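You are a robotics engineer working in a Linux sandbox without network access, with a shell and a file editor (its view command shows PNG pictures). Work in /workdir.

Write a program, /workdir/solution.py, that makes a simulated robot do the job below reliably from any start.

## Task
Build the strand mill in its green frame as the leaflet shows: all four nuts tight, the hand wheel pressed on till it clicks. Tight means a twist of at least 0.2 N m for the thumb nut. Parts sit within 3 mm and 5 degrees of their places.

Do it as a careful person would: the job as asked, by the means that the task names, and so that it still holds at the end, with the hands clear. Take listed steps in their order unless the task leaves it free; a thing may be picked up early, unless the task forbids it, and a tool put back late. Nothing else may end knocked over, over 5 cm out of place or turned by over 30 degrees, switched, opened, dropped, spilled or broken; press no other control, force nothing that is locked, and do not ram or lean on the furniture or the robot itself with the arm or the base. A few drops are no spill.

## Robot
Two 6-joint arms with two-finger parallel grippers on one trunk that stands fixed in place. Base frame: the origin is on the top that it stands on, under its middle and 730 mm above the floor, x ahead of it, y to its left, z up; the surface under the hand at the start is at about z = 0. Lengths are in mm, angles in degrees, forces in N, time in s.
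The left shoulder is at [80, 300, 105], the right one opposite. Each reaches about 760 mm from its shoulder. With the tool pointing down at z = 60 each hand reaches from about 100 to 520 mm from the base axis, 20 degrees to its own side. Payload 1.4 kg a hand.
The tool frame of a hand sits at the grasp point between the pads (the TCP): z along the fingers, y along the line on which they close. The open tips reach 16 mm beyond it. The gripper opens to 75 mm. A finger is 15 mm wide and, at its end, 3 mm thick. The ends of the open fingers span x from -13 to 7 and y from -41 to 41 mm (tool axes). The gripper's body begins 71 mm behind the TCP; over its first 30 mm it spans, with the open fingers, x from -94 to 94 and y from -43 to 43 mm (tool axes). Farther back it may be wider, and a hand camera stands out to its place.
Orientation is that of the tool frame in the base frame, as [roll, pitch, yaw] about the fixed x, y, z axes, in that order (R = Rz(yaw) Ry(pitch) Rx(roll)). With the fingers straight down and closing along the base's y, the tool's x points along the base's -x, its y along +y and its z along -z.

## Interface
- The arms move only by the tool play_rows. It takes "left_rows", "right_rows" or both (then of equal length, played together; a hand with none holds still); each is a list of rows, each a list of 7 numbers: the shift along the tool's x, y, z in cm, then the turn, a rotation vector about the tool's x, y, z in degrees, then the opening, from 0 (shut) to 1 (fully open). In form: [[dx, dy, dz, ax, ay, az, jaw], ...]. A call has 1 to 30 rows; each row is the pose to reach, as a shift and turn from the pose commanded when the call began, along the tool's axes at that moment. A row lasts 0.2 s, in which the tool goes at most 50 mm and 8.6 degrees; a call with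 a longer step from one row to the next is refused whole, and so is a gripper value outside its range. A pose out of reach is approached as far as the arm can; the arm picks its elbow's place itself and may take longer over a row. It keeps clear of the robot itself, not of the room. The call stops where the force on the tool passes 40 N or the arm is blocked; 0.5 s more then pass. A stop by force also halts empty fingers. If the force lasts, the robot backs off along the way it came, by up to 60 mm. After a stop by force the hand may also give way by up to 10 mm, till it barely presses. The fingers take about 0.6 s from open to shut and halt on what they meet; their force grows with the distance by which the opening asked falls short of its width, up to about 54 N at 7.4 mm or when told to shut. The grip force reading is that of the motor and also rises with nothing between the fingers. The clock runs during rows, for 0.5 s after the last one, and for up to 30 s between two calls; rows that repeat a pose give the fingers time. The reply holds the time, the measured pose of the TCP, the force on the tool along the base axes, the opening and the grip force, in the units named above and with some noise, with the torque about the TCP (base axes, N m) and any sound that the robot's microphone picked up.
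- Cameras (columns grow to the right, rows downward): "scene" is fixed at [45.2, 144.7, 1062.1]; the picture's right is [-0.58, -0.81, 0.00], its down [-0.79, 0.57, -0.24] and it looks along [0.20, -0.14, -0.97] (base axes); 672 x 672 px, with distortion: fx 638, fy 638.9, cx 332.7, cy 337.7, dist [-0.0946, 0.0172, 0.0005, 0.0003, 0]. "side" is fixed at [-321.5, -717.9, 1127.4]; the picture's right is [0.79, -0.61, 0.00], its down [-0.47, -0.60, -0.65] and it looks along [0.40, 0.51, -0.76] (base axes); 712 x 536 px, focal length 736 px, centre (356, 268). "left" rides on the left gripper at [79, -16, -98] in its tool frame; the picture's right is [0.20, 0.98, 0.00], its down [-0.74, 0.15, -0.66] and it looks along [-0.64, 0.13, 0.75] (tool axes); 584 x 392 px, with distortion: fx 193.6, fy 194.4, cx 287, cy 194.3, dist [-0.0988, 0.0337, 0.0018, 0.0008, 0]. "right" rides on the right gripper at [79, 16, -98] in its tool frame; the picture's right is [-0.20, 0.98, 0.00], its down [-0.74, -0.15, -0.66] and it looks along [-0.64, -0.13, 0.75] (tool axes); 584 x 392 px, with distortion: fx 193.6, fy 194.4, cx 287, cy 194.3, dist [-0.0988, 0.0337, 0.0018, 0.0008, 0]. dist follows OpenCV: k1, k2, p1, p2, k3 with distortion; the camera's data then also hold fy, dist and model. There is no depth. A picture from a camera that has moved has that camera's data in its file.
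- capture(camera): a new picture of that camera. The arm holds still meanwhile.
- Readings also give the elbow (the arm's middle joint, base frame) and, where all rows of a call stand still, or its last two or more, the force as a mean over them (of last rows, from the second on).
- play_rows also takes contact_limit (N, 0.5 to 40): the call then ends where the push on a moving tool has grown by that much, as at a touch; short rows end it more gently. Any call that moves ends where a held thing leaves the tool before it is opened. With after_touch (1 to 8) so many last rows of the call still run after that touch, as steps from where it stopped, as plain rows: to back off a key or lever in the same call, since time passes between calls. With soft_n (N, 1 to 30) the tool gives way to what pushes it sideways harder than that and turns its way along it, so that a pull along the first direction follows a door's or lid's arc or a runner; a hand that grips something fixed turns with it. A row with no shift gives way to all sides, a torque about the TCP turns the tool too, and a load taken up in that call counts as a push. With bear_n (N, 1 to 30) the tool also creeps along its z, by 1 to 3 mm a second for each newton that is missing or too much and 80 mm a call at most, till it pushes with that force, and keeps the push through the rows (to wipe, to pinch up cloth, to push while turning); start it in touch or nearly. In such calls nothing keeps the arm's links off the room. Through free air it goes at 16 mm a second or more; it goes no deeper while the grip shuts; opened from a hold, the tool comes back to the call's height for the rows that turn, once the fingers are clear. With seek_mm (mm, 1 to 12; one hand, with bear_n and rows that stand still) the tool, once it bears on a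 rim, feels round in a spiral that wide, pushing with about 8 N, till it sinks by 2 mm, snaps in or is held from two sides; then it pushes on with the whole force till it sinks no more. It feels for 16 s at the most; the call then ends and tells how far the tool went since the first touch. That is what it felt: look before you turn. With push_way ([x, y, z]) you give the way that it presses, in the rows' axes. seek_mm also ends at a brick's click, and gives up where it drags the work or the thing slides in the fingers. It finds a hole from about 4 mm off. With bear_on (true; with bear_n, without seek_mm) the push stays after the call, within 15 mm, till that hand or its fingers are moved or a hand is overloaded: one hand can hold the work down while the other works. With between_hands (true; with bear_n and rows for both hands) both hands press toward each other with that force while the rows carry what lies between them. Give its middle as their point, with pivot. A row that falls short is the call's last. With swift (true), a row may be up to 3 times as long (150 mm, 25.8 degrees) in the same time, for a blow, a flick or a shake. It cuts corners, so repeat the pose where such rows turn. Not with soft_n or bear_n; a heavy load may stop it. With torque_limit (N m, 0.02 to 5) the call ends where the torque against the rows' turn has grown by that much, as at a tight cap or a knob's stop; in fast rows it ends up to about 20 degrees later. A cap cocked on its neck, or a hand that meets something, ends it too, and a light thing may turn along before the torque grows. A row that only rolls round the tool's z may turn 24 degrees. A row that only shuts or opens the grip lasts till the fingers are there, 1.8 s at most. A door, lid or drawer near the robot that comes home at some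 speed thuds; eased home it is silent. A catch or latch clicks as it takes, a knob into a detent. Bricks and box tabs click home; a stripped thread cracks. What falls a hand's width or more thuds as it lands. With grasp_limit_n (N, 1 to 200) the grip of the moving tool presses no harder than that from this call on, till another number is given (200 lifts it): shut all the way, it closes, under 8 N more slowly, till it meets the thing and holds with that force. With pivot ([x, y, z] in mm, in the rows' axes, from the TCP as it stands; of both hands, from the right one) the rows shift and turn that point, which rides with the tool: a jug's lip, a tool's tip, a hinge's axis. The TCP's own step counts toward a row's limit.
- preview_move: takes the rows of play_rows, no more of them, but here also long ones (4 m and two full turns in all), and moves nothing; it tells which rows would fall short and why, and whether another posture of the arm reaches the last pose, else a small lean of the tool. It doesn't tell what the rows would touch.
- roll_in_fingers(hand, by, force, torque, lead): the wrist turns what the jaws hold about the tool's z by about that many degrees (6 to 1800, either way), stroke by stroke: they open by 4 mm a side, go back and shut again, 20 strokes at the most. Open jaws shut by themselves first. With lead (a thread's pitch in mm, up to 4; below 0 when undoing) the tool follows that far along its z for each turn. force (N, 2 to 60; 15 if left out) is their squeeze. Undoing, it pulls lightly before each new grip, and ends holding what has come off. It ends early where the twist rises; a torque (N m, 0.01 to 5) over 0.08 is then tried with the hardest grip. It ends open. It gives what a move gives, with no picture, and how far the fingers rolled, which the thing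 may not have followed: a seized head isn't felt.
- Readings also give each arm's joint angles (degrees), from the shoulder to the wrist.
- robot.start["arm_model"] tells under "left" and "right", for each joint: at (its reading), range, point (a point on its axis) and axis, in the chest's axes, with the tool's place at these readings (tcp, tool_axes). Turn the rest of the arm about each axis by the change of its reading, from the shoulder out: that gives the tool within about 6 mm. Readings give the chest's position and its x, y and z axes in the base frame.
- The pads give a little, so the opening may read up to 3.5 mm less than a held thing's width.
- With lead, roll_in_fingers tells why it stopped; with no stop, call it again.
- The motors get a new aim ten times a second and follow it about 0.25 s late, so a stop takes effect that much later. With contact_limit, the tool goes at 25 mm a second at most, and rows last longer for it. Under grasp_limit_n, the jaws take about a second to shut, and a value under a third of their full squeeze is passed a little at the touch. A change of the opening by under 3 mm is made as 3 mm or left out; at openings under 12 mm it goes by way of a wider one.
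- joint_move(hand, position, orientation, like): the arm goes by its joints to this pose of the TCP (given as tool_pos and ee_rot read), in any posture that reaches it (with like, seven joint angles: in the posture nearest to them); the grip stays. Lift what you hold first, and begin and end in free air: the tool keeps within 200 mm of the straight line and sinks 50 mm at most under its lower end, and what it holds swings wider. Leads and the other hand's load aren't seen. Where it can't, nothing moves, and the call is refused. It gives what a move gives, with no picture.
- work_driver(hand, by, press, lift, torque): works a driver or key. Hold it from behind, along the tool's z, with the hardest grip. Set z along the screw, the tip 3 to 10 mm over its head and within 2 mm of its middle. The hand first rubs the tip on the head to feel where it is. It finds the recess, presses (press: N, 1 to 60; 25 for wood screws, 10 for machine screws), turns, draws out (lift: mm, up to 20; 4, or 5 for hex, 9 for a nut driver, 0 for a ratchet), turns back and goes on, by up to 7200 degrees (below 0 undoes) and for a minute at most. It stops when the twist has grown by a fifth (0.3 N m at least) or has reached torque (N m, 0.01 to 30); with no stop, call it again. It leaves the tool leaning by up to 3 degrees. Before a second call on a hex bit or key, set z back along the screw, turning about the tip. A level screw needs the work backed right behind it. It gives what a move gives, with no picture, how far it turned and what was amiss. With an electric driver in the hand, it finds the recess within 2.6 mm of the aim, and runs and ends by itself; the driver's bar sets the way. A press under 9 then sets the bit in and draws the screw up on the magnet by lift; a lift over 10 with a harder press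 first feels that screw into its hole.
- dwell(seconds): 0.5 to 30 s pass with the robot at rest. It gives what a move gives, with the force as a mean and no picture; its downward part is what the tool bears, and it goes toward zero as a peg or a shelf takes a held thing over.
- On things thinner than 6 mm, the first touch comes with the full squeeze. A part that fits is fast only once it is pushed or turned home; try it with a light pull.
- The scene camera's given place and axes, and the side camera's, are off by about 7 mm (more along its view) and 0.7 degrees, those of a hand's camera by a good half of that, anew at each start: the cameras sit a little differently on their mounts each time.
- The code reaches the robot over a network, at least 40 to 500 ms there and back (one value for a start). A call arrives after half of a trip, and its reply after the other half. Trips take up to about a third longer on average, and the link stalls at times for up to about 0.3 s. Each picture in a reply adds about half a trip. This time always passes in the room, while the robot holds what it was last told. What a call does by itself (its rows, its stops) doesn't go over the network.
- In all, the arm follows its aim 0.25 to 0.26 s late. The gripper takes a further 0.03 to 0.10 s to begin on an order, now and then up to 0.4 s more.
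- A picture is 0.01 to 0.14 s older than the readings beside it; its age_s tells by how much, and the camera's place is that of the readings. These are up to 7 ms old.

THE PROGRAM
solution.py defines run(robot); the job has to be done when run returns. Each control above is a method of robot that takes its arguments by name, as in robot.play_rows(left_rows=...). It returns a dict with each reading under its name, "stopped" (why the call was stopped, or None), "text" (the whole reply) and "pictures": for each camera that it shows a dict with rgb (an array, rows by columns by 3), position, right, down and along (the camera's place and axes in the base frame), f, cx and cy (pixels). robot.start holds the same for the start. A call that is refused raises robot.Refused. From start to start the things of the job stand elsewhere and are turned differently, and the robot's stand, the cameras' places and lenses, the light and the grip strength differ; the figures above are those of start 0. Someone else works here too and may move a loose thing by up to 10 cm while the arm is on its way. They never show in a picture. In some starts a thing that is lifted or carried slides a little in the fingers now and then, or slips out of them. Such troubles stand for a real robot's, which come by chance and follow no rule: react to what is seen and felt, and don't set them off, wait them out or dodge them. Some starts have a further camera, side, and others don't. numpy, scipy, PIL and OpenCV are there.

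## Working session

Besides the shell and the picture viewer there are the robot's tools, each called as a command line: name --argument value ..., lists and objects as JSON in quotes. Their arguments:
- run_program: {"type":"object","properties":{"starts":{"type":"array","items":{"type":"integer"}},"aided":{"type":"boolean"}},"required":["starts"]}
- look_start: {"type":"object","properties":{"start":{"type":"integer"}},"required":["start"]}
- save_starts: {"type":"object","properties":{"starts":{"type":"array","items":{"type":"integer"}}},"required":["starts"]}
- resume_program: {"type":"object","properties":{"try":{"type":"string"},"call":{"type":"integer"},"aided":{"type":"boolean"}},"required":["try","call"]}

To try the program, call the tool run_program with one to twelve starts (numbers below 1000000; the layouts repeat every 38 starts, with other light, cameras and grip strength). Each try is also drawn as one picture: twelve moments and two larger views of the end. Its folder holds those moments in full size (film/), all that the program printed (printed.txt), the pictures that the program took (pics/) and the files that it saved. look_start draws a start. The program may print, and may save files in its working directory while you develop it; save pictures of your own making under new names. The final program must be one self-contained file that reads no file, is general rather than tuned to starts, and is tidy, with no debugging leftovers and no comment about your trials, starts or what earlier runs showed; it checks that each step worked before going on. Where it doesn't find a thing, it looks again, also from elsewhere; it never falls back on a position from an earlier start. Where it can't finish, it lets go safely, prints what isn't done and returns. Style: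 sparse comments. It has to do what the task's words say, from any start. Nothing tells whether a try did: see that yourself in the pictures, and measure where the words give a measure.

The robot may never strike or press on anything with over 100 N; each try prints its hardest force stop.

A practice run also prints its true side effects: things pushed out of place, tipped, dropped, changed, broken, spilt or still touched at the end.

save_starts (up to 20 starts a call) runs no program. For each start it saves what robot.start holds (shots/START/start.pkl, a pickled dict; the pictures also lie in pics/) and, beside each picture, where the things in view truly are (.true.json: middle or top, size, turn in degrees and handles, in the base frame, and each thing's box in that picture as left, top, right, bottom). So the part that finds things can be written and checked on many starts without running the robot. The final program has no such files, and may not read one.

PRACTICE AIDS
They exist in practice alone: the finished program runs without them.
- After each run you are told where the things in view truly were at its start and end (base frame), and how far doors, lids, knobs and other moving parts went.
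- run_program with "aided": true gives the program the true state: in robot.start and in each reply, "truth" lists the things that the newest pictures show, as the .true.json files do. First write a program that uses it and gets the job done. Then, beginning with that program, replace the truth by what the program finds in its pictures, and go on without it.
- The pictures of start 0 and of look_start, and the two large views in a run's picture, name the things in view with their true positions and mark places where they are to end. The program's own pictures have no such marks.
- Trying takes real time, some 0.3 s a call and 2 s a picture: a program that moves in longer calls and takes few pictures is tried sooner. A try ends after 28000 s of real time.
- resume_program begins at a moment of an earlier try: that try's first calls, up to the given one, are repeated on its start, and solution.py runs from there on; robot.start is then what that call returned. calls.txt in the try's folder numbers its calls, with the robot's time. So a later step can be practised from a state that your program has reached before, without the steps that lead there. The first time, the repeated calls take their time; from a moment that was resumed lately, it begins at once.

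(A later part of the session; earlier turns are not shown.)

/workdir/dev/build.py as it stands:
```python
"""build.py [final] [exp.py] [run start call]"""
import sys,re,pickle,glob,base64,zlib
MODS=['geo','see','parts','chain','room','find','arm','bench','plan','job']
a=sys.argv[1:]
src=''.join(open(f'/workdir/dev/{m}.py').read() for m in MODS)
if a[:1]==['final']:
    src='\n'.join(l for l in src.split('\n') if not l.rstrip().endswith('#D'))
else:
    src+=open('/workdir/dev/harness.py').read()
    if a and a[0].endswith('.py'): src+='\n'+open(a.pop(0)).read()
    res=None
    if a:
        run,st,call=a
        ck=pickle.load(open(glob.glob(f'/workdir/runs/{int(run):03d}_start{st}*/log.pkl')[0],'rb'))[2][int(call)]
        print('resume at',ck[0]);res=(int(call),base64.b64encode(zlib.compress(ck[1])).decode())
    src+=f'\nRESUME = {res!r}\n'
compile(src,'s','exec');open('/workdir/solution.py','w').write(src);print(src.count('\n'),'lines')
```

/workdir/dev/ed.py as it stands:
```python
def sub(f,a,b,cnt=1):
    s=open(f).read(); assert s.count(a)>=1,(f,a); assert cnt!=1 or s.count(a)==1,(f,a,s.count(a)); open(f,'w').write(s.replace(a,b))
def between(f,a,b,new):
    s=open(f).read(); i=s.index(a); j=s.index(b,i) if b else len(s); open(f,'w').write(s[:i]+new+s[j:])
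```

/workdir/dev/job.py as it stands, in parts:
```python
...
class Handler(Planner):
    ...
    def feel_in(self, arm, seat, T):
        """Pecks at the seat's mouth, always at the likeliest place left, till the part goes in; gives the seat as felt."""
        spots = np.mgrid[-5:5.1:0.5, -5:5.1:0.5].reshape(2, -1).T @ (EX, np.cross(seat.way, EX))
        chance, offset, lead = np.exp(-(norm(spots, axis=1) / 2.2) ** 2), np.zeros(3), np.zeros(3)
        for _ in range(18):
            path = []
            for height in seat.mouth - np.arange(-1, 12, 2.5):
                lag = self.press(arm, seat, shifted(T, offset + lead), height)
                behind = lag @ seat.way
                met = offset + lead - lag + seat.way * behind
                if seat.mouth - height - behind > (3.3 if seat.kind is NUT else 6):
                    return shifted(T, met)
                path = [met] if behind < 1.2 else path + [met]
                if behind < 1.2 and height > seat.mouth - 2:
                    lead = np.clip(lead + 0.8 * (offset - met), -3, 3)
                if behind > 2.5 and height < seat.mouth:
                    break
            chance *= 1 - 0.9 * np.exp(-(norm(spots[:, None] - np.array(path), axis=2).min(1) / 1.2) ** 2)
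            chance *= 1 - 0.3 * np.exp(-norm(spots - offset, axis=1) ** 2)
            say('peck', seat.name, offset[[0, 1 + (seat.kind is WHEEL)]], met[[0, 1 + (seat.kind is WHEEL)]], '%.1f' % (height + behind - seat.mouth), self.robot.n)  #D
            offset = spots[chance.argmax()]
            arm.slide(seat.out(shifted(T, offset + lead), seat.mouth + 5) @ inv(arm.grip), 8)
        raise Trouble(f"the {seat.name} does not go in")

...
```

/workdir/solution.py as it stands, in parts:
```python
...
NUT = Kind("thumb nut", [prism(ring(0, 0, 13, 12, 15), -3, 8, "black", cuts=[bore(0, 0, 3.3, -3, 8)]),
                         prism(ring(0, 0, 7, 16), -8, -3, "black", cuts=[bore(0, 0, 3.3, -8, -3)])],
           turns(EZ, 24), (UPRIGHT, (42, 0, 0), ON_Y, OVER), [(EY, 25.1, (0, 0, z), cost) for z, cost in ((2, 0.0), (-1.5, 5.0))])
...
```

```bash
cd /workdir/dev && python3 - <<'EOF'
from ed import *
sub('job.py','''                if seat.mouth - height - behind > (3.3 if seat.kind is NUT else 6):
''','''                depth = seat.mouth - height - behind
                if depth > (3.3 if seat.kind is NUT else 6):
''')
sub('job.py','if behind > 2.5 and height < seat.mouth:','if behind > (4 if depth > 1 else 2.5) and height < seat.mouth:')
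EOF
grep "front right thumb nut.*felt" ../runs/041_start80/out.txt; cat find.py; python3 build.py final;  awk 'length>125{print FNR": "length}' ../solution.py | wc -l; awk 'length>120{print FNR": "length}' ../solution.py | wc -l
```

```text
front right thumb nut right felt [-2.99  0.86  0.  ] 739

# ---------------------------------------------------------------- finding things that stand on the table

ASKEW = 14.0
SHEET_LEAN = pose(R=rot(EY * 28))
LEAFLET = [prism([(-6, 0), (195, 0), (195, 30), (150, 272), (136, 272)], -213, 213, "steel", axis=1)]


def placed(solids, T):
    return [Solid(carry(T, s.points), s.paint, s.bevel, placed(s.cuts, T)) for s in solids]


class Holder:
    """A wooden holder with the parts that lie on it at first."""

    def __init__(self, solids, paint, height, parts, span):
        self.solids, self.paint, self.height, self.parts, self.span = solids, paint, height, parts, span
        self.full = solids + [s for kind, T in parts for s in placed(kind.solids, T)]


HOLDERS = (Holder(CRADLE, "red", 25, [(STEEL, pose((-32, 0, 25))), (RED, pose((32, 0, 25)))], 360),
           Holder(STAND, "blue", 55, [(GUIDE, pose((0, 0, 46)))], 180),
           Holder(RACK, "wood", 10, [(BAR, pose((0, y, 18))) for y in pm(29)], 180))


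def blobs(shot, paint, z, least, most, allowed):
    """Middles, on the plane z, of patches of a paint that are between so many mm thick; the thickest first."""
    mask = ((shot.masks[paint] > 0.4) & ~shot.hidden).astype(np.uint8)
    mask = cv2.morphologyEx(mask, cv2.MORPH_CLOSE, np.ones((3, 3), np.uint8))
    depth = cv2.GaussianBlur(cv2.distanceTransform(mask, cv2.DIST_L2, 5), (0, 0), 1)
    rows, columns = np.nonzero((depth == cv2.dilate(depth, np.ones((7, 7)))) & (depth > 1.2))
    points = shot.on_plane(np.c_[columns, rows], z)
    thick = depth[rows, columns] * carry(inv(shot.T), points)[:, 2] / shot.focal[0]
    out = []
    for k in np.argsort(-thick):
        if least < thick[k] < most and allowed(points[k]) and all(norm(points[k] - p) > 14 for p in out):
            out.append(points[k])
    return out


def table_doubt(T, mm=12, degrees=10, loose=1.0):
    """The twists of a thing that stands on the table, or that may be so much looser in its height and tilt."""
    upright = pose(R=T[:3, :3].T)
    return adjoint(upright) @ np.diag([mm, mm, min(2 * loose, 8), 0.5 * loose, 0.5 * loose, degrees])


def guesses(shot, solids, rest, point, yaws, reach, middle=(0, 0, 0)):
    """Level poses near the ray to a point, as (gain, share, pose), by how well they cover their paints."""
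    view = inv(shot.T)
    point = shot.on_plane(shot.project(point), carry(rest, middle)[2])
    pixels = int(reach * shot.focal[0] / max(carry(view, point)[2], 40)) + 2
    for yaw in yaws:
        T = flat(*point[:2], 0, yaw) @ flat(-middle[0], -middle[1]) @ rest
        gain, share, moved = cover(shot, solids, view @ T, pixels)
        anchor = carry(T, middle)
        yield gain, share, shifted(T, shot.on_plane(shot.pixels(carry(moved, middle)), anchor[2]) - anchor)


def settle_on(shot, solids, T, reaches, others=(), loose=1.0):
    """Fits a thing that stands level, or lies askew; the fit gets its pose and a merit."""
    fit = Fit(shot, [(solids, inv(shot.T) @ T)] + list(others), 0, table_doubt(T, loose=loose), reaches)
    fit.place, fit.askew = shot.T @ fit.T, loose == ASKEW
    if not fit.askew:
        spot = shot.on_plane(shot.pixels(fit.T[:3, 3]), T[2, 3])
        fit.place = pose(spot, rot(EZ * rotvec(fit.place @ inv(T))[2]) @ T[:3, :3])
    fit.gain, fit.share, _ = cover(shot, solids, fit.T, 0)
    fit.merit = fit.count * (1 - 0.12 / max(fit.score, 0.12)) * ramp(fit.share, 0, 0.15)
    return fit


def best_fit(shot, solids, rest, points, yaws, reach, tries=3, others=(), loose=1.0, middle=(0, 0, 0)):
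    starts = []
    for _, share, T in sorted((g for p in points for g in guesses(shot, solids, rest, p, yaws, reach, middle)),
                              key=lambda g: -g[0]):
        if share > 0.05 and len(starts) < tries and all(
                norm(T[:3, 3] - S[:3, 3]) > 25 or 20 < norm(rotvec(T @ inv(S))) % 180 < 160 or yaws[-1] > 180
                and norm(rotvec(T @ inv(S))) > 20 for S in starts):
            starts.append(T)
    if solids is STEEL.solids:  # its bright stripe may pass for an edge
        starts += [T @ pose(EX * x) for T in starts[:2] for x in pm(7)]
    near = starts and shot.focal[0] > 0.7 * norm(starts[0][:3, 3] - shot.T[:3, 3])
    reaches = (6, 4, 3, 2) if near or len(solids) > 2 else (3, 2, 2)
    fits = [settle_on(shot, solids, T, (8,) * (loose == ASKEW) + reaches, others, loose) for T in starts]
    return max(fits, key=lambda f: f.merit, default=None)


def leaflet_merit(shot, places):
    """The leaflet shows as three rows of four pictures with clear gutters; places are rows of x, y and heading."""
    marks = carry(SHEET_LEAN, [(0, y + dy, z + dz) for y in (-151, -50, 50, 151) for z in (36, 124, 212)
                               for dy, dz in ((0, 0), (-46, 5), (46, 5), (0, 45))])
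    light = cv2.GaussianBlur(shot.rgb.mean(2), (0, 0), 1.5)
    paper = cv2.morphologyEx(light, cv2.MORPH_CLOSE, np.ones((51, 51), np.uint8))
    ink = cv2.GaussianBlur(np.clip(1 - light / (paper + 0.01), 0, 0.4), (0, 0), 2.5)
    out = []
    for part in np.array_split(places, len(places) // 2000 + 1):
        c, s = np.cos(np.radians(part[:, 2:])), np.sin(np.radians(part[:, 2:]))
        p = np.stack([part[:, :1] + c * marks[:, 0] - s * marks[:, 1], part[:, 1:2] + s * marks[:, 0] + c * marks[:, 1],
                      marks[:, 2] + 0 * c], -1)
        uv = shot.project(p)
        column, row = np.clip(uv.round().astype(int), 0, shot.size - 1).transpose(2, 0, 1)
        seen = (shot.shows(uv) & ~shot.hidden[row, column]).reshape(len(p), 12, 4)
        dark = ink[row, column].reshape(len(p), 12, 4)
        gutter = (dark * seen)[..., 1:].sum(2) / np.maximum(seen[..., 1:].sum(2), 1)
        out.append((np.clip(dark[..., 0] - gutter - 0.08, -0.12, 0.12) * seen[..., 0] * (seen.sum(2) > 2)).sum(1))
    return np.concatenate(out)


def find_leaflet(shots):
    places = np.mgrid[70:330:12, -330:330:12, -28:29:7].reshape(3, -1).T.astype(float)
    places = places[np.argsort(-sum(leaflet_merit(shot, places) for shot in shots))[:20]]
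    places = (places[:, None] + np.mgrid[-8:9:4, -8:9:4, -4:5:2].reshape(3, -1).T).reshape(-1, 3)
    merits = sum(leaflet_merit(shot, places) for shot in shots)
    x, y, yaw = places[merits.argmax()]
    return flat(x, y, 0, yaw), merits.max()


def find_holder(shot, holder, allowed):
    points = blobs(shot, holder.paint, holder.height, 2.5, 36, allowed)
    middle = next((s.middle for s in holder.full if s.paint == holder.paint and holder.paint != "wood"), np.zeros(3))
    return best_fit(shot, holder.full, np.eye(4), points[:8], range(0, holder.span, 15), 35, middle=middle, loose=2)


# For each paint: the height and least and most thickness of its patches, and the paints that look like it.
PATCHES = {"brass": (13, 4, 22, ("wood", "brown")), "black": (12, 5, 22, ("steel",)), "brown": (25, 10, 36, ("wood", "brass")),
           "red": (15, 7, 22, ()), "blue": (5, 8, 28, ()), "steel": (8, 0, 0, PAINTS)}


def busy_spots(shot, z, allowed, count=14):
    """Places on the plane z with the most edges round them that nothing known accounts for."""
    busy = cv2.GaussianBlur(norm(shot.edges, axis=2) ** 3 * ~shot.hidden, (0, 0), 8)
    rows, columns = np.nonzero((busy == cv2.dilate(busy, np.ones((9, 9)))) & (busy > 0.04))
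    out = []
    for point in shot.on_plane(np.c_[columns, rows], z)[np.argsort(-busy[rows, columns])]:
        if len(out) < count and allowed(point) and all(norm(point - p) > 30 for p in out):
            out.append(point)
    return out


def unchanged(shot, earlier):
    """Where two shots of a fixed camera both show the same, for some way round."""
    change = np.abs(cv2.GaussianBlur(shot.rgb - earlier.rgb, (0, 0), 1)).max(2) > 0.1
    return cv2.dilate(np.uint8(change | shot.hidden | earlier.hidden), np.ones((13, 13), np.uint8)) == 0


def ribs(shot, T):
    """Evidence, for or against, of a groove in the upper face of a standing brass block, given in the camera."""
    eye, across = unit(inv(T)[:3, 3]), np.arange(-6.5, 7)
    points = np.array([(x, y, 13 * np.sign(eye[2])) for x in across for y in range(-4, 5, 2)])
    light = np.log(shot.colours(shot.pixels(carry(T, points)).reshape(-1, 5, 2)).mean((1, 2)) + 0.05)
    ripple = np.std(light - np.polyval(np.polyfit(across, light, 1), across))
    return np.clip(np.log(ripple / 0.058 + 0.01), -2, 2) * ramp(abs(eye[2]), 0.2, 0.5)


def weigh(shot, fit, kind, odds):
    fit.kind, fit.odds, fit.merit = kind, odds, fit.merit * odds
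    if kind is BRASS and abs(fit.place[2, 2]) > 0.9:
        fit.merit *= np.exp(0.6 * min(0, ribs(shot, fit.T) * fit.place[2, 2]))
    return fit


def plausible(fit, astray):
    if fit.kind.paint == "steel":
        return fit.score > 0.17 and fit.share > 0.35
    return fit.score > (0.2 if fit.kind is BRASS else 0.35 if fit.kind is WHEEL else 0.42 if astray else 0.6) and fit.share > 0.12


def identify(shot, kinds, point, reach, things, tumbled=False, hunches=()):
    """Fits of the part at a point among known things, the likeliest first."""
    fits, others = [], [(solids, inv(shot.T) @ T) for solids, T in things]
    room = Room([(solids, T, 0.0) for solids, T in things])
    nearest = min(hull(solids).distance(carry(inv(T), point)[None], 200) for solids, T in things)
    for kind in kinds:
        usual = 2 if kind is BRASS else 1
        ways = [(rest, 1.0, 1.0 if k < usual else 0.6 if kind is BAR else 0.85) for k, rest in enumerate(kind.rests) if tumbled or k < usual]
        if tumbled and nearest < kind.size + 5:
            ways += [(shifted(rest, EZ * 11), ASKEW, odds ** 3 * 0.85) for rest, _, odds in ways]
        for rest, loose, odds in ways:
            fit = best_fit(shot, kind.solids, rest, [point], kind.yaws(rest, 15 if kind.size < 35 else 10), reach, 4, others, loose)
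            if fit:
                gap = room.distance(kind.solids, fit.place[None])[0]
                fits.append((kind, odds * (1 - 0.6 * tumbled * (ramp(gap, 3, 7) + ramp(gap, -1.5, -3))), fit))
        for T in (T for other, T in hunches if other is kind):
            if norm(np.cross(T[:3, 3] - shot.T[:3, 3], unit(point - shot.T[:3, 3]))) < reach + kind.size:
                T = shot.T @ cover(shot, kind.solids, inv(shot.T) @ T, 8)[2]
                fits.append((kind, 0.95, settle_on(shot, kind.solids, T, (6, 4, 3, 2), others, ASKEW)))
    for kind, odds, fit in fits:
        weigh(shot, fit, kind, odds)
    return sorted((fit for _, _, fit in fits), key=lambda f: -f.merit)
2288 lines
27
51
```

```bash
cd /workdir/dev && mkdir -p ../dev_bak8 && cp *.py ../dev_bak8/ && for m in geo see parts chain room find arm bench plan job; do awk -v m=$m 'length>120 && $0 !~ /#D$/ {print m":"FNR":"$0}' $m.py; done
```

```text
see:52:        return dict(zip(PAINTS, likeness(cv2.GaussianBlur(self.rgb, (0, 0), 0.6)).astype(np.float32).transpose(2, 0, 1)))
see:175:        offset = steps[4:-4][k] + np.clip(0.25 * (left - right) / np.minimum(left - 2 * mid + right, -1e-6), -0.25, 0.25)
see:253:    drawn = [(s, outline_of(shot, s, T)) for s in sorted(solids, key=lambda s: carry(T, s.middle)[2] - s.middle[2], reverse=True)]
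see:278:        grey = cv2.matchTemplate(shot.masks["steel"][window], np.float32(labels > 0), cv2.TM_CCORR) / ((labels > 0).sum() + 1)
parts:12:              box((-68, -48), pm(27), (11.2, 31.9), "green", bevel=1.5, cuts=[box((-61.6, -54.4), pm(20.6), (16, 31.9))])]
parts:41:    box(pm(52), (s * 42, s * 50), (6, 26), "wood", cuts=[box((x - 6, x + 6), (s * 42, s * 50), (20, 26)) for x in pm(32)])
parts:104:BAR = Kind("clamp bar", [box(pm(38), pm(9), pm(4), "steel", bevel=0.5, cuts=[bore(x, 0, 3.9, -4, 4) for x in pm(STUD_X)])],
parts:106:           [(EY, 18, (0, 0, 3), 0.0), (EY, 18, (7, 0, 3), 4.0), (EY, 18, (0, 0, 5.5), 4.0), (EZ, 8, (0, 4, 0), 6.0)], 0.08)
parts:109:           turns(EZ, 24), (UPRIGHT, (42, 0, 0), ON_Y, OVER), [(EY, 25.1, (0, 0, z), cost) for z, cost in ((2, 0.0), (-1.5, 5.0))])
chain:44:    return np.degrees(np.stack([swing, shoulder, elbow, pitch - shoulder - elbow, -np.arcsin(np.clip(side[..., 2], -1, 1)),
find:124:PATCHES = {"brass": (13, 4, 22, ("wood", "brown")), "black": (12, 5, 22, ("steel",)), "brown": (25, 10, 36, ("wood", "brass")),
find:164:    return fit.score > (0.2 if fit.kind is BRASS else 0.35 if fit.kind is WHEEL else 0.42 if astray else 0.6) and fit.share > 0.12
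find:174:        ways = [(rest, 1.0, 1.0 if k < usual else 0.6 if kind is BAR else 0.85) for k, rest in enumerate(kind.rests) if tumbled or k < usual]
find:178:            fit = best_fit(shot, kind.solids, rest, [point], kind.yaws(rest, 15 if kind.size < 35 else 10), reach, 4, others, loose)
arm:39:        scene = [(placed(FINGERS[-1][:3], pose(-EY * self.gap / 2)) + placed(FINGERS[1][:3], pose(EY * self.gap / 2)), T),
arm:41:        fit = Fit(shot, scene, 0, adjoint(self.listed_lens) @ spread(4, 0.4), (16, 10, 6, 4, 3, 2, 2), inv(self.listed_lens))
arm:127:            self.note(self.robot.joint_move(hand=self.name, position=self.aim[:3, 3].tolist(), orientation=turn.tolist(),
arm:133:        qs = np.vstack([joints(inv(self.base) @ self.aim), np.clip(qs, LOWEST - (0, 20, 10, 0, 0, 0) + 0.3, HIGHEST - 0.3)])
arm:177:        arm, *feet = [(norm(p - np.clip(p, lo, hi), axis=-1) + thin - (71, 71, 82, 129)).min(-1) for p, lo, hi, thin in rods]
arm:181:        """Whether the robot would take the hand through these poses, or so far beside them; it is asked if they are cramped."""
arm:187:        lead = np.linspace(joints(inv(self.base) @ self.aim), qs[0], 9)[1:] - np.outer(np.sin(np.arange(1, 9) / 2.9), (0, 25, 0, 0, 0, 0))
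bench:53:        items += [(solids, T, self.margin + (3 - 1.5 * self.squeeze if solids is FOOT else 8.0 if solids is MAST else 45.0))
bench:158:        for swing, forward, share in itertools.product(range(-100, 101, 20), range(-10, 51, 10), (0.85, 1, 1.25, 1.6, 2.1)):
bench:258:        return [(kind, T) for kind, T in homes if all(p.state == "held" or p.astray or norm(p.T[:3, 3] - T[:3, 3]) > 9 for p in self.parts)]
bench:262:        return identify(shot, kinds, point, reach, [(FRAME, np.eye(4))] + self.things(but), astray, self.hunches() if astray else [])
bench:277:            return plain(p) and all(norm((p - q)[:2]) > 24 for q in taken) and all(norm((p - q)[:2]) > 15 for q in self.mirages)
bench:281:            still = self.lost_at is not None and self.still is not None and self.overhead.shows(uv) and self.still[int(uv[1]), int(uv[0])]
bench:286:            shot.hidden = hidden | silhouette(shot, scene + [(LEAFLET, view @ T) for T in [self.leaflet] if T is not None], 2)
bench:302:                points = busy_spots(shot, z, allowed) if kind.paint == "steel" else blobs(shot, kind.paint, z, least, most, allowed)
bench:303:                homes = [T[:3, 3] for other, T in self.hunches() if astray and other is kind and shot.shows(shot.project(T[:3, 3]), 15)]
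bench:360:        """Glances round for all that is missing, and goes over the table from near by while a holder or one of a kind is."""
plan:5:SKEWS = twist(np.array([(0, 0, 0, a, b, c) for a, b in ((0, 0), (11, 0), (-11, 0), (0, 11), (0, -11)) for c in (0, 15, -15)], float))
plan:71:    tools[:, :3, 3] = np.c_[corners[:, 0].min() - 6 - high, (TIP - PAD) * -RAKES[:, 1, 2], (heights - tips[..., 2])[:, 0]]
plan:100:        costs += 8 * ramp(tools[:, 2, 0], 0.1, 0.7) + np.where(sure > 1, 30 * ramp(safe, 25, -20), np.inf) + arm.qualms(tools)
plan:143:            self.grip, self.T, self.fall = inv(same @ put.grasps[g]), put.poses[ways[0]] @ inv(same), put.falls[ways[0], g]
plan:156:        spots = carry(self.arms[0].origin @ inv(self.arms[0].base), np.mgrid[130:431:25, -400:401:25, 12:13].reshape(3, -1).T)
plan:161:        cost = np.where(free > 14, (np.maximum(70 - free, 0) / 25) ** 2, np.inf) + 6 * ramp(norm(spots, axis=1), 190, 110)
plan:180:        """The best move to a place on the table from which the part can go on to a seat, or else lies a better way up."""
plan:195:                if extra + 6 > min(budget, best.cost) or rooms[first].distance(kind.solids, shifted(poses[:1], EZ * 10), False)[0] < 9:
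plan:203:                    later = min((up.costs.min(0) + put.costs.min(0) + up.extra).min() for put in puts[second]) if onward else 0
plan:211:                    move.cost += min(Move(part, up, put, min(budget, best.cost) - move.cost) for put in puts[up.arm]).cost
plan:238:                    later = min(Move(part, None, Ends(other, rooms[other], kind, place), budget) for other in self.arms).cost
plan:241:                        if arm.allows(np.array([shifted(tools[k], d) for d in (EZ * LIFT, EZ * 15, EZ, way * 20)]), gap, 2):
job:54:        same = settle_on(shot, part.kind.solids, part.T, (8, 6, 4, 3, 2), self.around(shot, [part]), ASKEW if part.askew else 1.0)
job:60:                again = settle_on(other, fit.kind.solids, fit.place, (4, 3, 2), self.around(other, [part]), ASKEW if fit.askew else 1.0)
job:61:                fit.tried[other] = weigh(other, again, fit.kind, fit.odds * (max(fit.kind.apart(fit.place, again.place)) < 12))
job:76:            if (part.holder or self.recognise(part, shots, fits)) and self.locate(arm, part, shot, 25 if part.holder else 4):
job:92:            return Fit(shot, [(arm.part.kind.solids, inv(arm.lens) @ grip)] + others, 0, adjoint(inv(grip)) @ np.diag(doubt), reaches)
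job:95:        turned = max((fitted((5, 0.3, 5, 0.6, 6, 0.6), wide, turn) for turn in ((0,) if moved.score > 0.5 else range(-30, 31, 10))),
job:169:        part.T, part.astray = move.rest, part.kind.turnover(move.rest, part.kind.rests[0]) > 5 or not np.allclose(move.T, move.rest)
job:215:        """Pecks at the seat's mouth, always at the likeliest place left, till the part goes in; gives the seat as felt."""
```

```bash
cd /workdir/dev && cat geo.py see.py | sed -n '20,420p'
```

```text
def rot(v):
    return Rotation.from_rotvec(v, degrees=True).as_matrix()


def rotvec(R):
    return Rotation.from_matrix(R[..., :3, :3]).as_rotvec(degrees=True)


def pose(p=(0, 0, 0), R=None):
    T = np.eye(4)
    T[:3, 3] = p
    if R is not None:
        T[:3, :3] = R
    return T


def flat(x, y, z=0.0, yaw=0.0):
    return pose((x, y, z), rot(EZ * yaw))


def twist(x):
    T = np.tile(np.eye(4), x.shape[:-1] + (1, 1))
    T[..., :3, :3], T[..., :3, 3] = rot(x[..., 3:]), x[..., :3]
    return T


def untwist(T):
    return np.concatenate([T[..., :3, 3], rotvec(T)], -1)


def carry(T, p):
    return np.asarray(p) @ T[..., :3, :3].swapaxes(-1, -2) + (T[:3, 3] if T.ndim == 2 else T[..., None, :3, 3])


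def shifted(T, d):
    return pose(d) @ T


def heading(T):
    return np.degrees(np.arctan2(T[1, 0], T[0, 0]))


def unit(v):
    return v / np.maximum(norm(v, axis=-1, keepdims=True), 1e-9)


def ramp(x, a, b):
    return np.clip((x - a) / (b - a), 0, 1)


# ---------------------------------------------------------------- shapes

class Solid:
    """A convex solid, less any convex cuts."""

    def __init__(self, points, paint, bevel=0.0, cuts=()):
        self.points = np.asarray(points, float)
        self.paint, self.bevel, self.cuts = paint, bevel, cuts
        hull = ConvexHull(self.points)
        planes = np.unique(hull.equations.round(6), axis=0)
        self.normals, self.offsets = planes[:, :3], -planes[:, 3]
        self.middle = (self.points.min(0) + self.points.max(0)) / 2
        self.radius = norm(self.points - self.middle, axis=1).max()
        edges = []
        for i, around in enumerate(hull.neighbors):
            for k, j in enumerate(around):
                n, m = hull.equations[i, :3], hull.equations[j, :3]
                if j > i and n @ m < 0.99999:
                    edges.append([*self.points[np.delete(hull.simplices[i], k)], n, m])
        self.edges = np.array(edges)

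    def span(self, eye, rays):
        slope = rays @ self.normals.T
        slope[np.abs(slope) < 1e-9] = 1e-9
        t = (self.offsets - self.normals @ eye) / slope
        near, far = np.where(slope < 0, t, -1e9), np.where(slope > 0, t, 1e9)
        return near.max(1), far.min(1), self.normals[near.argmax(1)], self.normals[far.argmin(1)]

    def hit(self, eye, rays):
        near, far, normal, _ = self.span(eye, rays)
        spans = [cut.span(eye, rays) for cut in self.cuts]
        for enter, leave, _, wall in spans * min(2, len(spans)):
            inside = (enter <= near + 1e-4) & (leave > near)
            near, normal = np.where(inside, leave, near), np.where(inside[:, None], -wall, normal)
        return np.where((near < far - 1e-3) & (near > 0), near, np.inf), normal


def prism(outline, lo, hi, paint=None, axis=2, **more):
    points = np.array([[a, b, c] for a, b in outline for c in (lo, hi)])
    return Solid(points[:, ([2, 0, 1], [0, 2, 1], [0, 1, 2])[axis]], paint, **more)


def box(xs, ys, zs, paint=None, **more):
    return prism([(x, y) for x in xs for y in ys], *zs, paint, **more)


def ring(a, b, r, sides=24, phase=0.0):
    angles = np.radians(phase + np.arange(sides) * 360 / sides)
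    return np.c_[a + r * np.cos(angles), b + r * np.sin(angles)]


def pm(x):
    return -x, x


def wire(solids, spacing):
    """Points along the edges of solids."""
    points = np.vstack([np.linspace(a, b, int(norm(b - a) / spacing) + 2) for s in solids for a, b, _, _ in s.edges])
    return points[np.unique(np.round(points / spacing * 2), axis=0, return_index=True)[1]]

# ---------------------------------------------------------------- pictures

PAINTS = ("green", "brass", "black", "steel", "red", "blue", "brown", "wood", "finger")


def likeness(rgb):
    """How much each colour (scaled so that the table is 1) looks like each paint."""
    logs = np.log(rgb + 0.04)
    u, v = logs[..., 0] - logs[..., 1], logs[..., 2] - logs[..., 1]
    light, strength, hue = rgb.mean(-1), np.hypot(u, v), np.degrees(np.arctan2(-v, u))

    def tint(middle, width, faint, full):
        return ramp(strength, faint, full) * ramp(np.abs((hue - middle + 180) % 360 - 180), width + 5, width - 5)

    grey = ramp(np.hypot(u, v - 0.03), 0.3, 0.15)
    dark = grey * ramp(light, 0.62, 0.42)
    brass = np.maximum(tint(80, 20, 0.25, 0.5), tint(90, 16, 0.13, 0.2) * ramp(light, 1.02, 1.12))
    return np.stack([tint(160, 38, 0.11, 0.22), brass, dark, grey * ramp(light, 0.15, 0.3),
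                     tint(8, 18, 0.3, 0.55), tint(-120, 28, 0.18, 0.35), tint(40, 14, 0.15, 0.28),
                     tint(59, 16, 0.13, 0.24), dark], -1)


def edge_field(image):
    """The direction of the edge at each pixel as a doubled angle, with a strength of up to 1."""
    down, across = np.gradient(np.log(cv2.GaussianBlur(image, (0, 0), 0.9) + 0.1), axis=(0, 1))
    field = (across + 1j * down) ** 2
    field /= np.abs(field) + 0.02 ** 2
    return np.dstack([field.real, field.imag]).astype(np.float32)


class Shot:
    """A picture with its lens; self.T is the camera's pose as far as it is known."""

    def __init__(self, picture):
        axes = np.column_stack([picture[k] for k in ("right", "down", "along")])
        u, _, vt = np.linalg.svd(axes)
        self.T = pose(picture["position"], u @ vt)
        self.focal = np.array([picture["f"], picture.get("fy", picture["f"])])
        self.centre = np.array([picture["cx"], picture["cy"]]) - 0.5
        self.dist = np.array(picture.get("dist", np.zeros(5)), float)
        rgb = np.asarray(picture["rgb"], np.float32)
        self.size = np.array(rgb.shape[1::-1])
        some = rgb[::4, ::4].reshape(-1, 3) + 1
        pale = some[some.min(1) > 0.7 * some.max(1)]
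        pale = pale[pale[:, 1] >= 0.55 * np.percentile(pale[:, 1], 90)]
        self.rgb = rgb / np.median(pale, axis=0)
        self.hidden = np.zeros(rgb.shape[:2], bool)

    @cached_property
    def masks(self):
        return dict(zip(PAINTS, likeness(cv2.GaussianBlur(self.rgb, (0, 0), 0.6)).astype(np.float32).transpose(2, 0, 1)))

    @cached_property
    def edges(self):
        return edge_field(self.rgb.mean(2))

    def pixels(self, p):
        """Pixels of points given in the camera's axes."""
        xy = p[..., :2] / np.maximum(p[..., 2:], 1e-3)
        xy = xy * np.minimum(1, 2.2 / np.maximum(norm(xy, axis=-1, keepdims=True), 1e-9))
        x, y = xy[..., 0], xy[..., 1]
        k1, k2, p1, p2, k3 = self.dist
        r = x * x + y * y
        bent = np.stack([x * k + 2 * p1 * x * y + p2 * (r + 2 * x * x),
                         y * k + p1 * (r + 2 * y * y) + 2 * p2 * x * y], -1)
        return bent * self.focal + self.centre

    def project(self, p):
        return self.pixels(carry(inv(self.T), p))

    def rays(self, uv):
        """Unit rays, in the camera's axes, through pixels."""
        uv = np.asarray(uv, float)
        ray = np.concatenate([(uv - self.centre) / self.focal, np.ones_like(uv[..., :1])], -1)
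        for _ in range(12):
            ray[..., :2] += 0.8 * (uv - self.pixels(ray)) / self.focal
        return unit(ray)

    def on_plane(self, uv, z):
        ray = self.rays(uv) @ self.T[:3, :3].T
        return self.T[:3, 3] + ray * (z - self.T[2, 3]) / np.minimum(ray[..., 2:], -1e-3)

    def shows(self, uv, margin=3):
        return ((uv >= margin) & (uv <= self.size - 1 - margin)).all(-1)

    def colours(self, uv, image=None):
        uv = np.asarray(uv, np.float32)
        image = self.rgb if image is None else image
        if not uv.size:
            return np.zeros(uv.shape[:-1] + image.shape[2:])
        grid = uv.reshape(len(uv), -1, 2)
        out = cv2.remap(image, grid[..., 0], grid[..., 1], cv2.INTER_CUBIC, borderMode=cv2.BORDER_REPLICATE)
        return np.maximum(out, 0).reshape(uv.shape[:-1] + image.shape[2:])


def cast(scene, rays):
    """Depth, normal, paint and item that unit rays meet in a scene of (solids, pose in the camera)."""
    depth, normal = np.full(len(rays), np.inf), np.zeros((len(rays), 3))
    paint, item = np.full(len(rays), -1), np.full(len(rays), -1)
    for i, (solids, T) in enumerate(scene):
        eye, local = inv(T)[:3, 3], rays @ T[:3, :3]
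        for solid in solids:
            to = solid.middle - eye
            near = np.flatnonzero(to @ to - (local @ to) ** 2 < solid.radius ** 2)
            if len(near):
                t, n = solid.hit(eye, local[near])
                closer = t < depth[near]
                k = near[closer]
                depth[k], normal[k] = t[closer], n[closer] @ T[:3, :3].T
                paint[k], item[k] = PAINTS.index(solid.paint), i
    return depth, normal, paint, item


class Outline:
    """Points along the edges of one item of a scene that a shot should show."""

    def __init__(self, shot, scene, index, spacing=2.5):
        solids, T = scene[index]
        eye = inv(T)[:3, 3]
        parts = [(s, s.bevel, 1) for s in solids] + [(c, 0.0, -1) for s in solids for c in s.cuts]
        a, b, n, m = np.concatenate([s.edges for s, _, _ in parts]).transpose(1, 0, 2)
        bevel, sign, source = np.concatenate([[(r, g, i)] * len(s.edges) for i, (s, r, g) in enumerate(parts)]).T
        facing_n, facing_m = ((eye - a) * n).sum(1) > 0, ((eye - a) * m).sum(1) > 0
        rim, sharp = facing_n != facing_m, (n * m).sum(1) < 0.8
        wanted = np.where(sign > 0, rim | sharp & facing_n, sharp)
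        length = norm(b - a, axis=1) * shot.focal[0] / np.maximum(norm((a + b) / 2 - eye, axis=1), 30)
        count = np.ceil(length / spacing).astype(int) * wanted
        e = np.repeat(np.arange(len(a)), count)
        share = (np.arange(len(e)) - (np.cumsum(count) - count)[e] + 0.5) / count[e]
        p, along = a[e] + (b - a)[e] * share[:, None], unit(b - a)[e]
        seen = shot.shows(shot.pixels(carry(T, p))) & (carry(T, p)[:, 2] > 12)
        e, p, along = e[seen], p[seen], along[seen]
        across = unit(np.cross(along, p - eye))
        across *= np.where((across * (n + m)[e]).sum(1) < 0, -1, 1)[:, None]
        far = norm(p - eye, axis=1)
        pixel = (far / shot.focal[0])[:, None]
        rays = np.concatenate([unit(carry(T, p + across * d)) for d in (-0.003, 0.003, -2 * pixel, 2 * pixel)])
        depth, normal, paint, item = (x.reshape(4, len(p), *x.shape[1:]) for x in cast(scene, rays))
        depth = np.minimum(depth, 1e4)
        real = (np.abs(depth[:2].min(0) - far) < 0.5) & (
            (np.abs(depth[0] - depth[1]) > 1) | ((normal[0] * normal[1]).sum(1) < 0.8) | (paint[0] != paint[1]))
        real &= (paint[0] == paint[2]) & (paint[1] == paint[3])
        inset = bevel[e] * rim[e] * sharp[e] * (np.abs((across * n[e]).sum(1)) + np.abs((across * m[e]).sum(1)) - 1)
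        self.points = (p - across * np.maximum(inset, 0)[:, None])[real]
        self.along, self.across, self.paints = along[real], across[real], paint[:2, real].T
        self.weight = np.minimum(1, length[e] / count[e] / spacing * 1.3)[real]
        self.edge, self.share, self.source = e[real], share[seen][real], source[e][real].astype(int)
        self.rim = (np.abs(depth[0] - depth[1]) > 1)[real]

    def match(self, shot, T, reach):
        """Looks across each point, so many pixels either way, for the edge in the picture."""
        uv = shot.pixels(carry(T, self.points))
        tangent = unit(shot.pixels(carry(T, self.points + 0.05 * self.along)) - uv)
        normal = tangent[:, ::-1] * (1, -1)
        normal *= np.sign(((shot.pixels(carry(T, self.points + 0.05 * self.across)) - uv) * normal).sum(1))[:, None]
        steps = np.arange(-2 * reach - 4, 2 * reach + 5) / 2
        line = uv[:, None] + steps[:, None] * normal[:, None]
        strip = sum(shot.colours(line + k * tangent[:, None]) for k in (-0.8, 0, 0.8)) / 3
        light = strip ** 2.2
        slope = norm(light[:, 4:-2] - light[:, 2:-4], axis=2)
        like = likeness(strip)
        rows = np.arange(len(uv))
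        sides = []
        for side, part in enumerate((np.s_[:-8], np.s_[8:])):
            own, other = self.paints[:, side], self.paints[:, 1 - side]
            sides.append(np.where((own >= 0)[:, None], like[rows, part, own], 1 - 0.7 * like[rows, part, other]))
        left, mid, right = slope[:, :-2], slope[:, 1:-1], slope[:, 2:]
        contrast = norm(strip[:, 5:-3] - strip[:, 3:-5], axis=2) / (0.25 + strip[:, 4:-4].mean(2))
        score = ((mid >= left) & (mid > right)) * np.sqrt(contrast) * sides[0] * sides[1]
        score *= np.exp(-(steps[4:-4] / reach) ** 2) * shot.shows(line[:, 4:-4])
        k = score.argmax(1)
        left, mid, right = left[rows, k], mid[rows, k], right[rows, k]
        offset = steps[4:-4][k] + np.clip(0.25 * (left - right) / np.minimum(left - 2 * mid + right, -1e-6), -0.25, 0.25)
        self.found, self.normal = uv + offset[:, None] * normal, normal
        fitting = (sides[0] * sides[1])[rows, k]
        bare = (self.paints.min(1) < 0) & (self.paints.max(1) == PAINTS.index("steel"))
        fitting = np.where(bare, np.minimum(1, 2.5 * fitting), fitting)
        self.trust = ramp(contrast[rows, k], 0.04, np.where(bare, 0.17, 0.25)) * fitting * (score[rows, k] > 0)
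        self.trust *= self.weight * np.where(self.paints[:, 0] == self.paints[:, 1], 0.3, 1)

    def miss(self, shot, T):
        return ((shot.pixels(carry(T, self.points)) - self.found) * self.normal).sum(1)

    def slopes(self, shot, T):
        """How the misses change with a twist of the item."""
        p = carry(T, self.points)
        uv = shot.pixels(p)
        grad = np.stack([((shot.pixels(p + 0.01 * d) - uv) * self.normal).sum(1) / 0.01 for d in T[:3, :3].T], 1)
        return np.c_[grad, np.radians(np.cross(self.points, grad))]


def adjoint(T):
    """Maps a twist in T's axes to the axes that T is given in."""
    R = T[:3, :3]
    return np.block([[R, np.radians(np.cross(T[:3, 3], R.T).T)], [np.zeros((3, 3)), R]])


def spread(mm, degrees):
    return np.diag(np.r_[np.ones(3) * mm, np.ones(3) * degrees])


class Fit:
    """Lays one item of a scene onto the edges of a shot; doubt's columns are the twists that it may take."""

    def __init__(self, shot, scene, index, doubt, reaches=(4, 2, 2), mean=None):
        scene = list(scene)
        solids, T = scene[index]
        mean = T if mean is None else mean
        z = np.linalg.lstsq(doubt, untwist(inv(mean) @ T), rcond=None)[0]
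        self.info, self.score, self.count, self.agree = np.zeros((6, 6)), 0.0, 0.0, 0.0
        for reach in reaches:
            scene[index] = solids, T
            self.outline = edge = Outline(shot, scene, index, max(2.5, reach / 2) if len(solids) > 8 else 1.5)
            if len(edge.points) < 8:
                break
            edge.match(shot, T, reach)
            for scale in np.array([1, 0.6, 0.35, 0.25]) * reach:
                miss, J = edge.miss(shot, T), edge.slopes(shot, T)
                weight = edge.trust / (1 + (miss / scale) ** 2) ** 2 / (0.3 * reach) ** 2
                self.info = J.T @ (J * weight[:, None])
                z -= np.linalg.solve(doubt.T @ self.info @ doubt + np.eye(len(z)), doubt.T @ J.T @ (weight * miss) + z)
                T = mean @ twist(doubt @ z)
            self.count = (edge.trust * np.exp(-(edge.miss(shot, T) / 0.7) ** 2)).sum()
            self.agree = self.count / (edge.trust.sum() + 3)
            self.score = self.count / (edge.weight * np.where(edge.paints[:, 0] == edge.paints[:, 1], 0.1, 1)).sum()
        self.T, self.surprise = T, norm(z)


def outline_of(shot, solid, T):
    """A solid's silhouette as a polygon in eighths of a pixel."""
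    p = carry(T, solid.points)
    if p[:, 2].max() < 10:
        return None
    if solid.radius > 0.12 * p[:, 2].min():
        p = carry(T, np.linspace(solid.edges[:, 0], solid.edges[:, 1], 5).reshape(-1, 3))
    return cv2.convexHull((shot.pixels(p[p[:, 2] > 5]) * 8).astype(np.int32))


def silhouette(shot, scene, grow=0):
    mask = np.zeros(shot.hidden.shape, np.uint8)
    for solids, T in scene:
        for polygon in (outline_of(shot, solid, T) for solid in solids):
            if polygon is not None:
                cv2.fillConvexPoly(mask, polygon, 1, shift=3)
    return cv2.dilate(mask, np.ones((2 * grow + 1,) * 2, np.uint8)) > 0


def cover(shot, solids, T, reach):
    """Turns a pose about the lens till the solids cover their paints (bare steel: their edges) best.
    Gives the gain, the share met and the pose."""
    drawn = [(s, outline_of(shot, s, T)) for s in sorted(solids, key=lambda s: carry(T, s.middle)[2] - s.middle[2], reverse=True)]
    if T[2, 3] < 25 or any(polygon is None for _, polygon in drawn):
        return 0.0, 0.0, T
    corners = np.vstack([polygon for _, polygon in drawn])[:, 0] // 8
    lo, hi = np.maximum(corners.min(0) - 5, 0), np.minimum(corners.max(0) + 6, shot.size)
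    if (hi - lo).min() < 8:
        return 0.0, 0.0, T
    labels = np.zeros((hi - lo)[::-1], np.uint8)
    for solid, polygon in drawn:
        cv2.fillConvexPoly(labels, (polygon - lo * 8).astype(np.int32), PAINTS.index(solid.paint) + 1, shift=3)
    around = cv2.dilate(labels, np.ones((9, 9), np.uint8)) > cv2.dilate(labels, np.ones((3, 3), np.uint8)) * 16
    start, stop = np.maximum(lo - reach, 0), np.minimum(hi + reach, shot.size)
    window = np.s_[start[1]:stop[1], start[0]:stop[0]]
    gain, area, seen = 0.0, 1, ~shot.hidden[window]
    paints = {s.paint for s in solids} - {"steel"}
    for paint in paints:
        inside = labels == PAINTS.index(paint) + 1
        mask = shot.masks[paint][window]
        gain += cv2.matchTemplate((2 * mask - 1) * seen, inside.astype(np.float32), cv2.TM_CCORR)
        gain -= cv2.matchTemplate(mask * seen, around.astype(np.float32), cv2.TM_CCORR) / 2
        area += inside.sum()
    if not paints:
        for cut in solids[0].cuts:
            cv2.fillConvexPoly(labels, (outline_of(shot, cut, T) - lo * 8).astype(np.int32), 0, shift=3)
        edges = edge_field(1 + 0.2 * (labels > 0))
        grey = cv2.matchTemplate(shot.masks["steel"][window], np.float32(labels > 0), cv2.TM_CCORR) / ((labels > 0).sum() + 1)
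        gain = cv2.matchTemplate(shot.edges[window] * seen[..., None], edges, cv2.TM_CCORR) * ramp(grey, 0.2, 0.7)
        area += (edges ** 2).sum()
    _, best, _, at = cv2.minMaxLoc(gain)
    old, new = shot.rays([(lo + hi) / 2, (lo + hi) / 2 + start + at - lo])
    return best, best / area, pose(R=rot(np.degrees(np.cross(old, new)))) @ T
```

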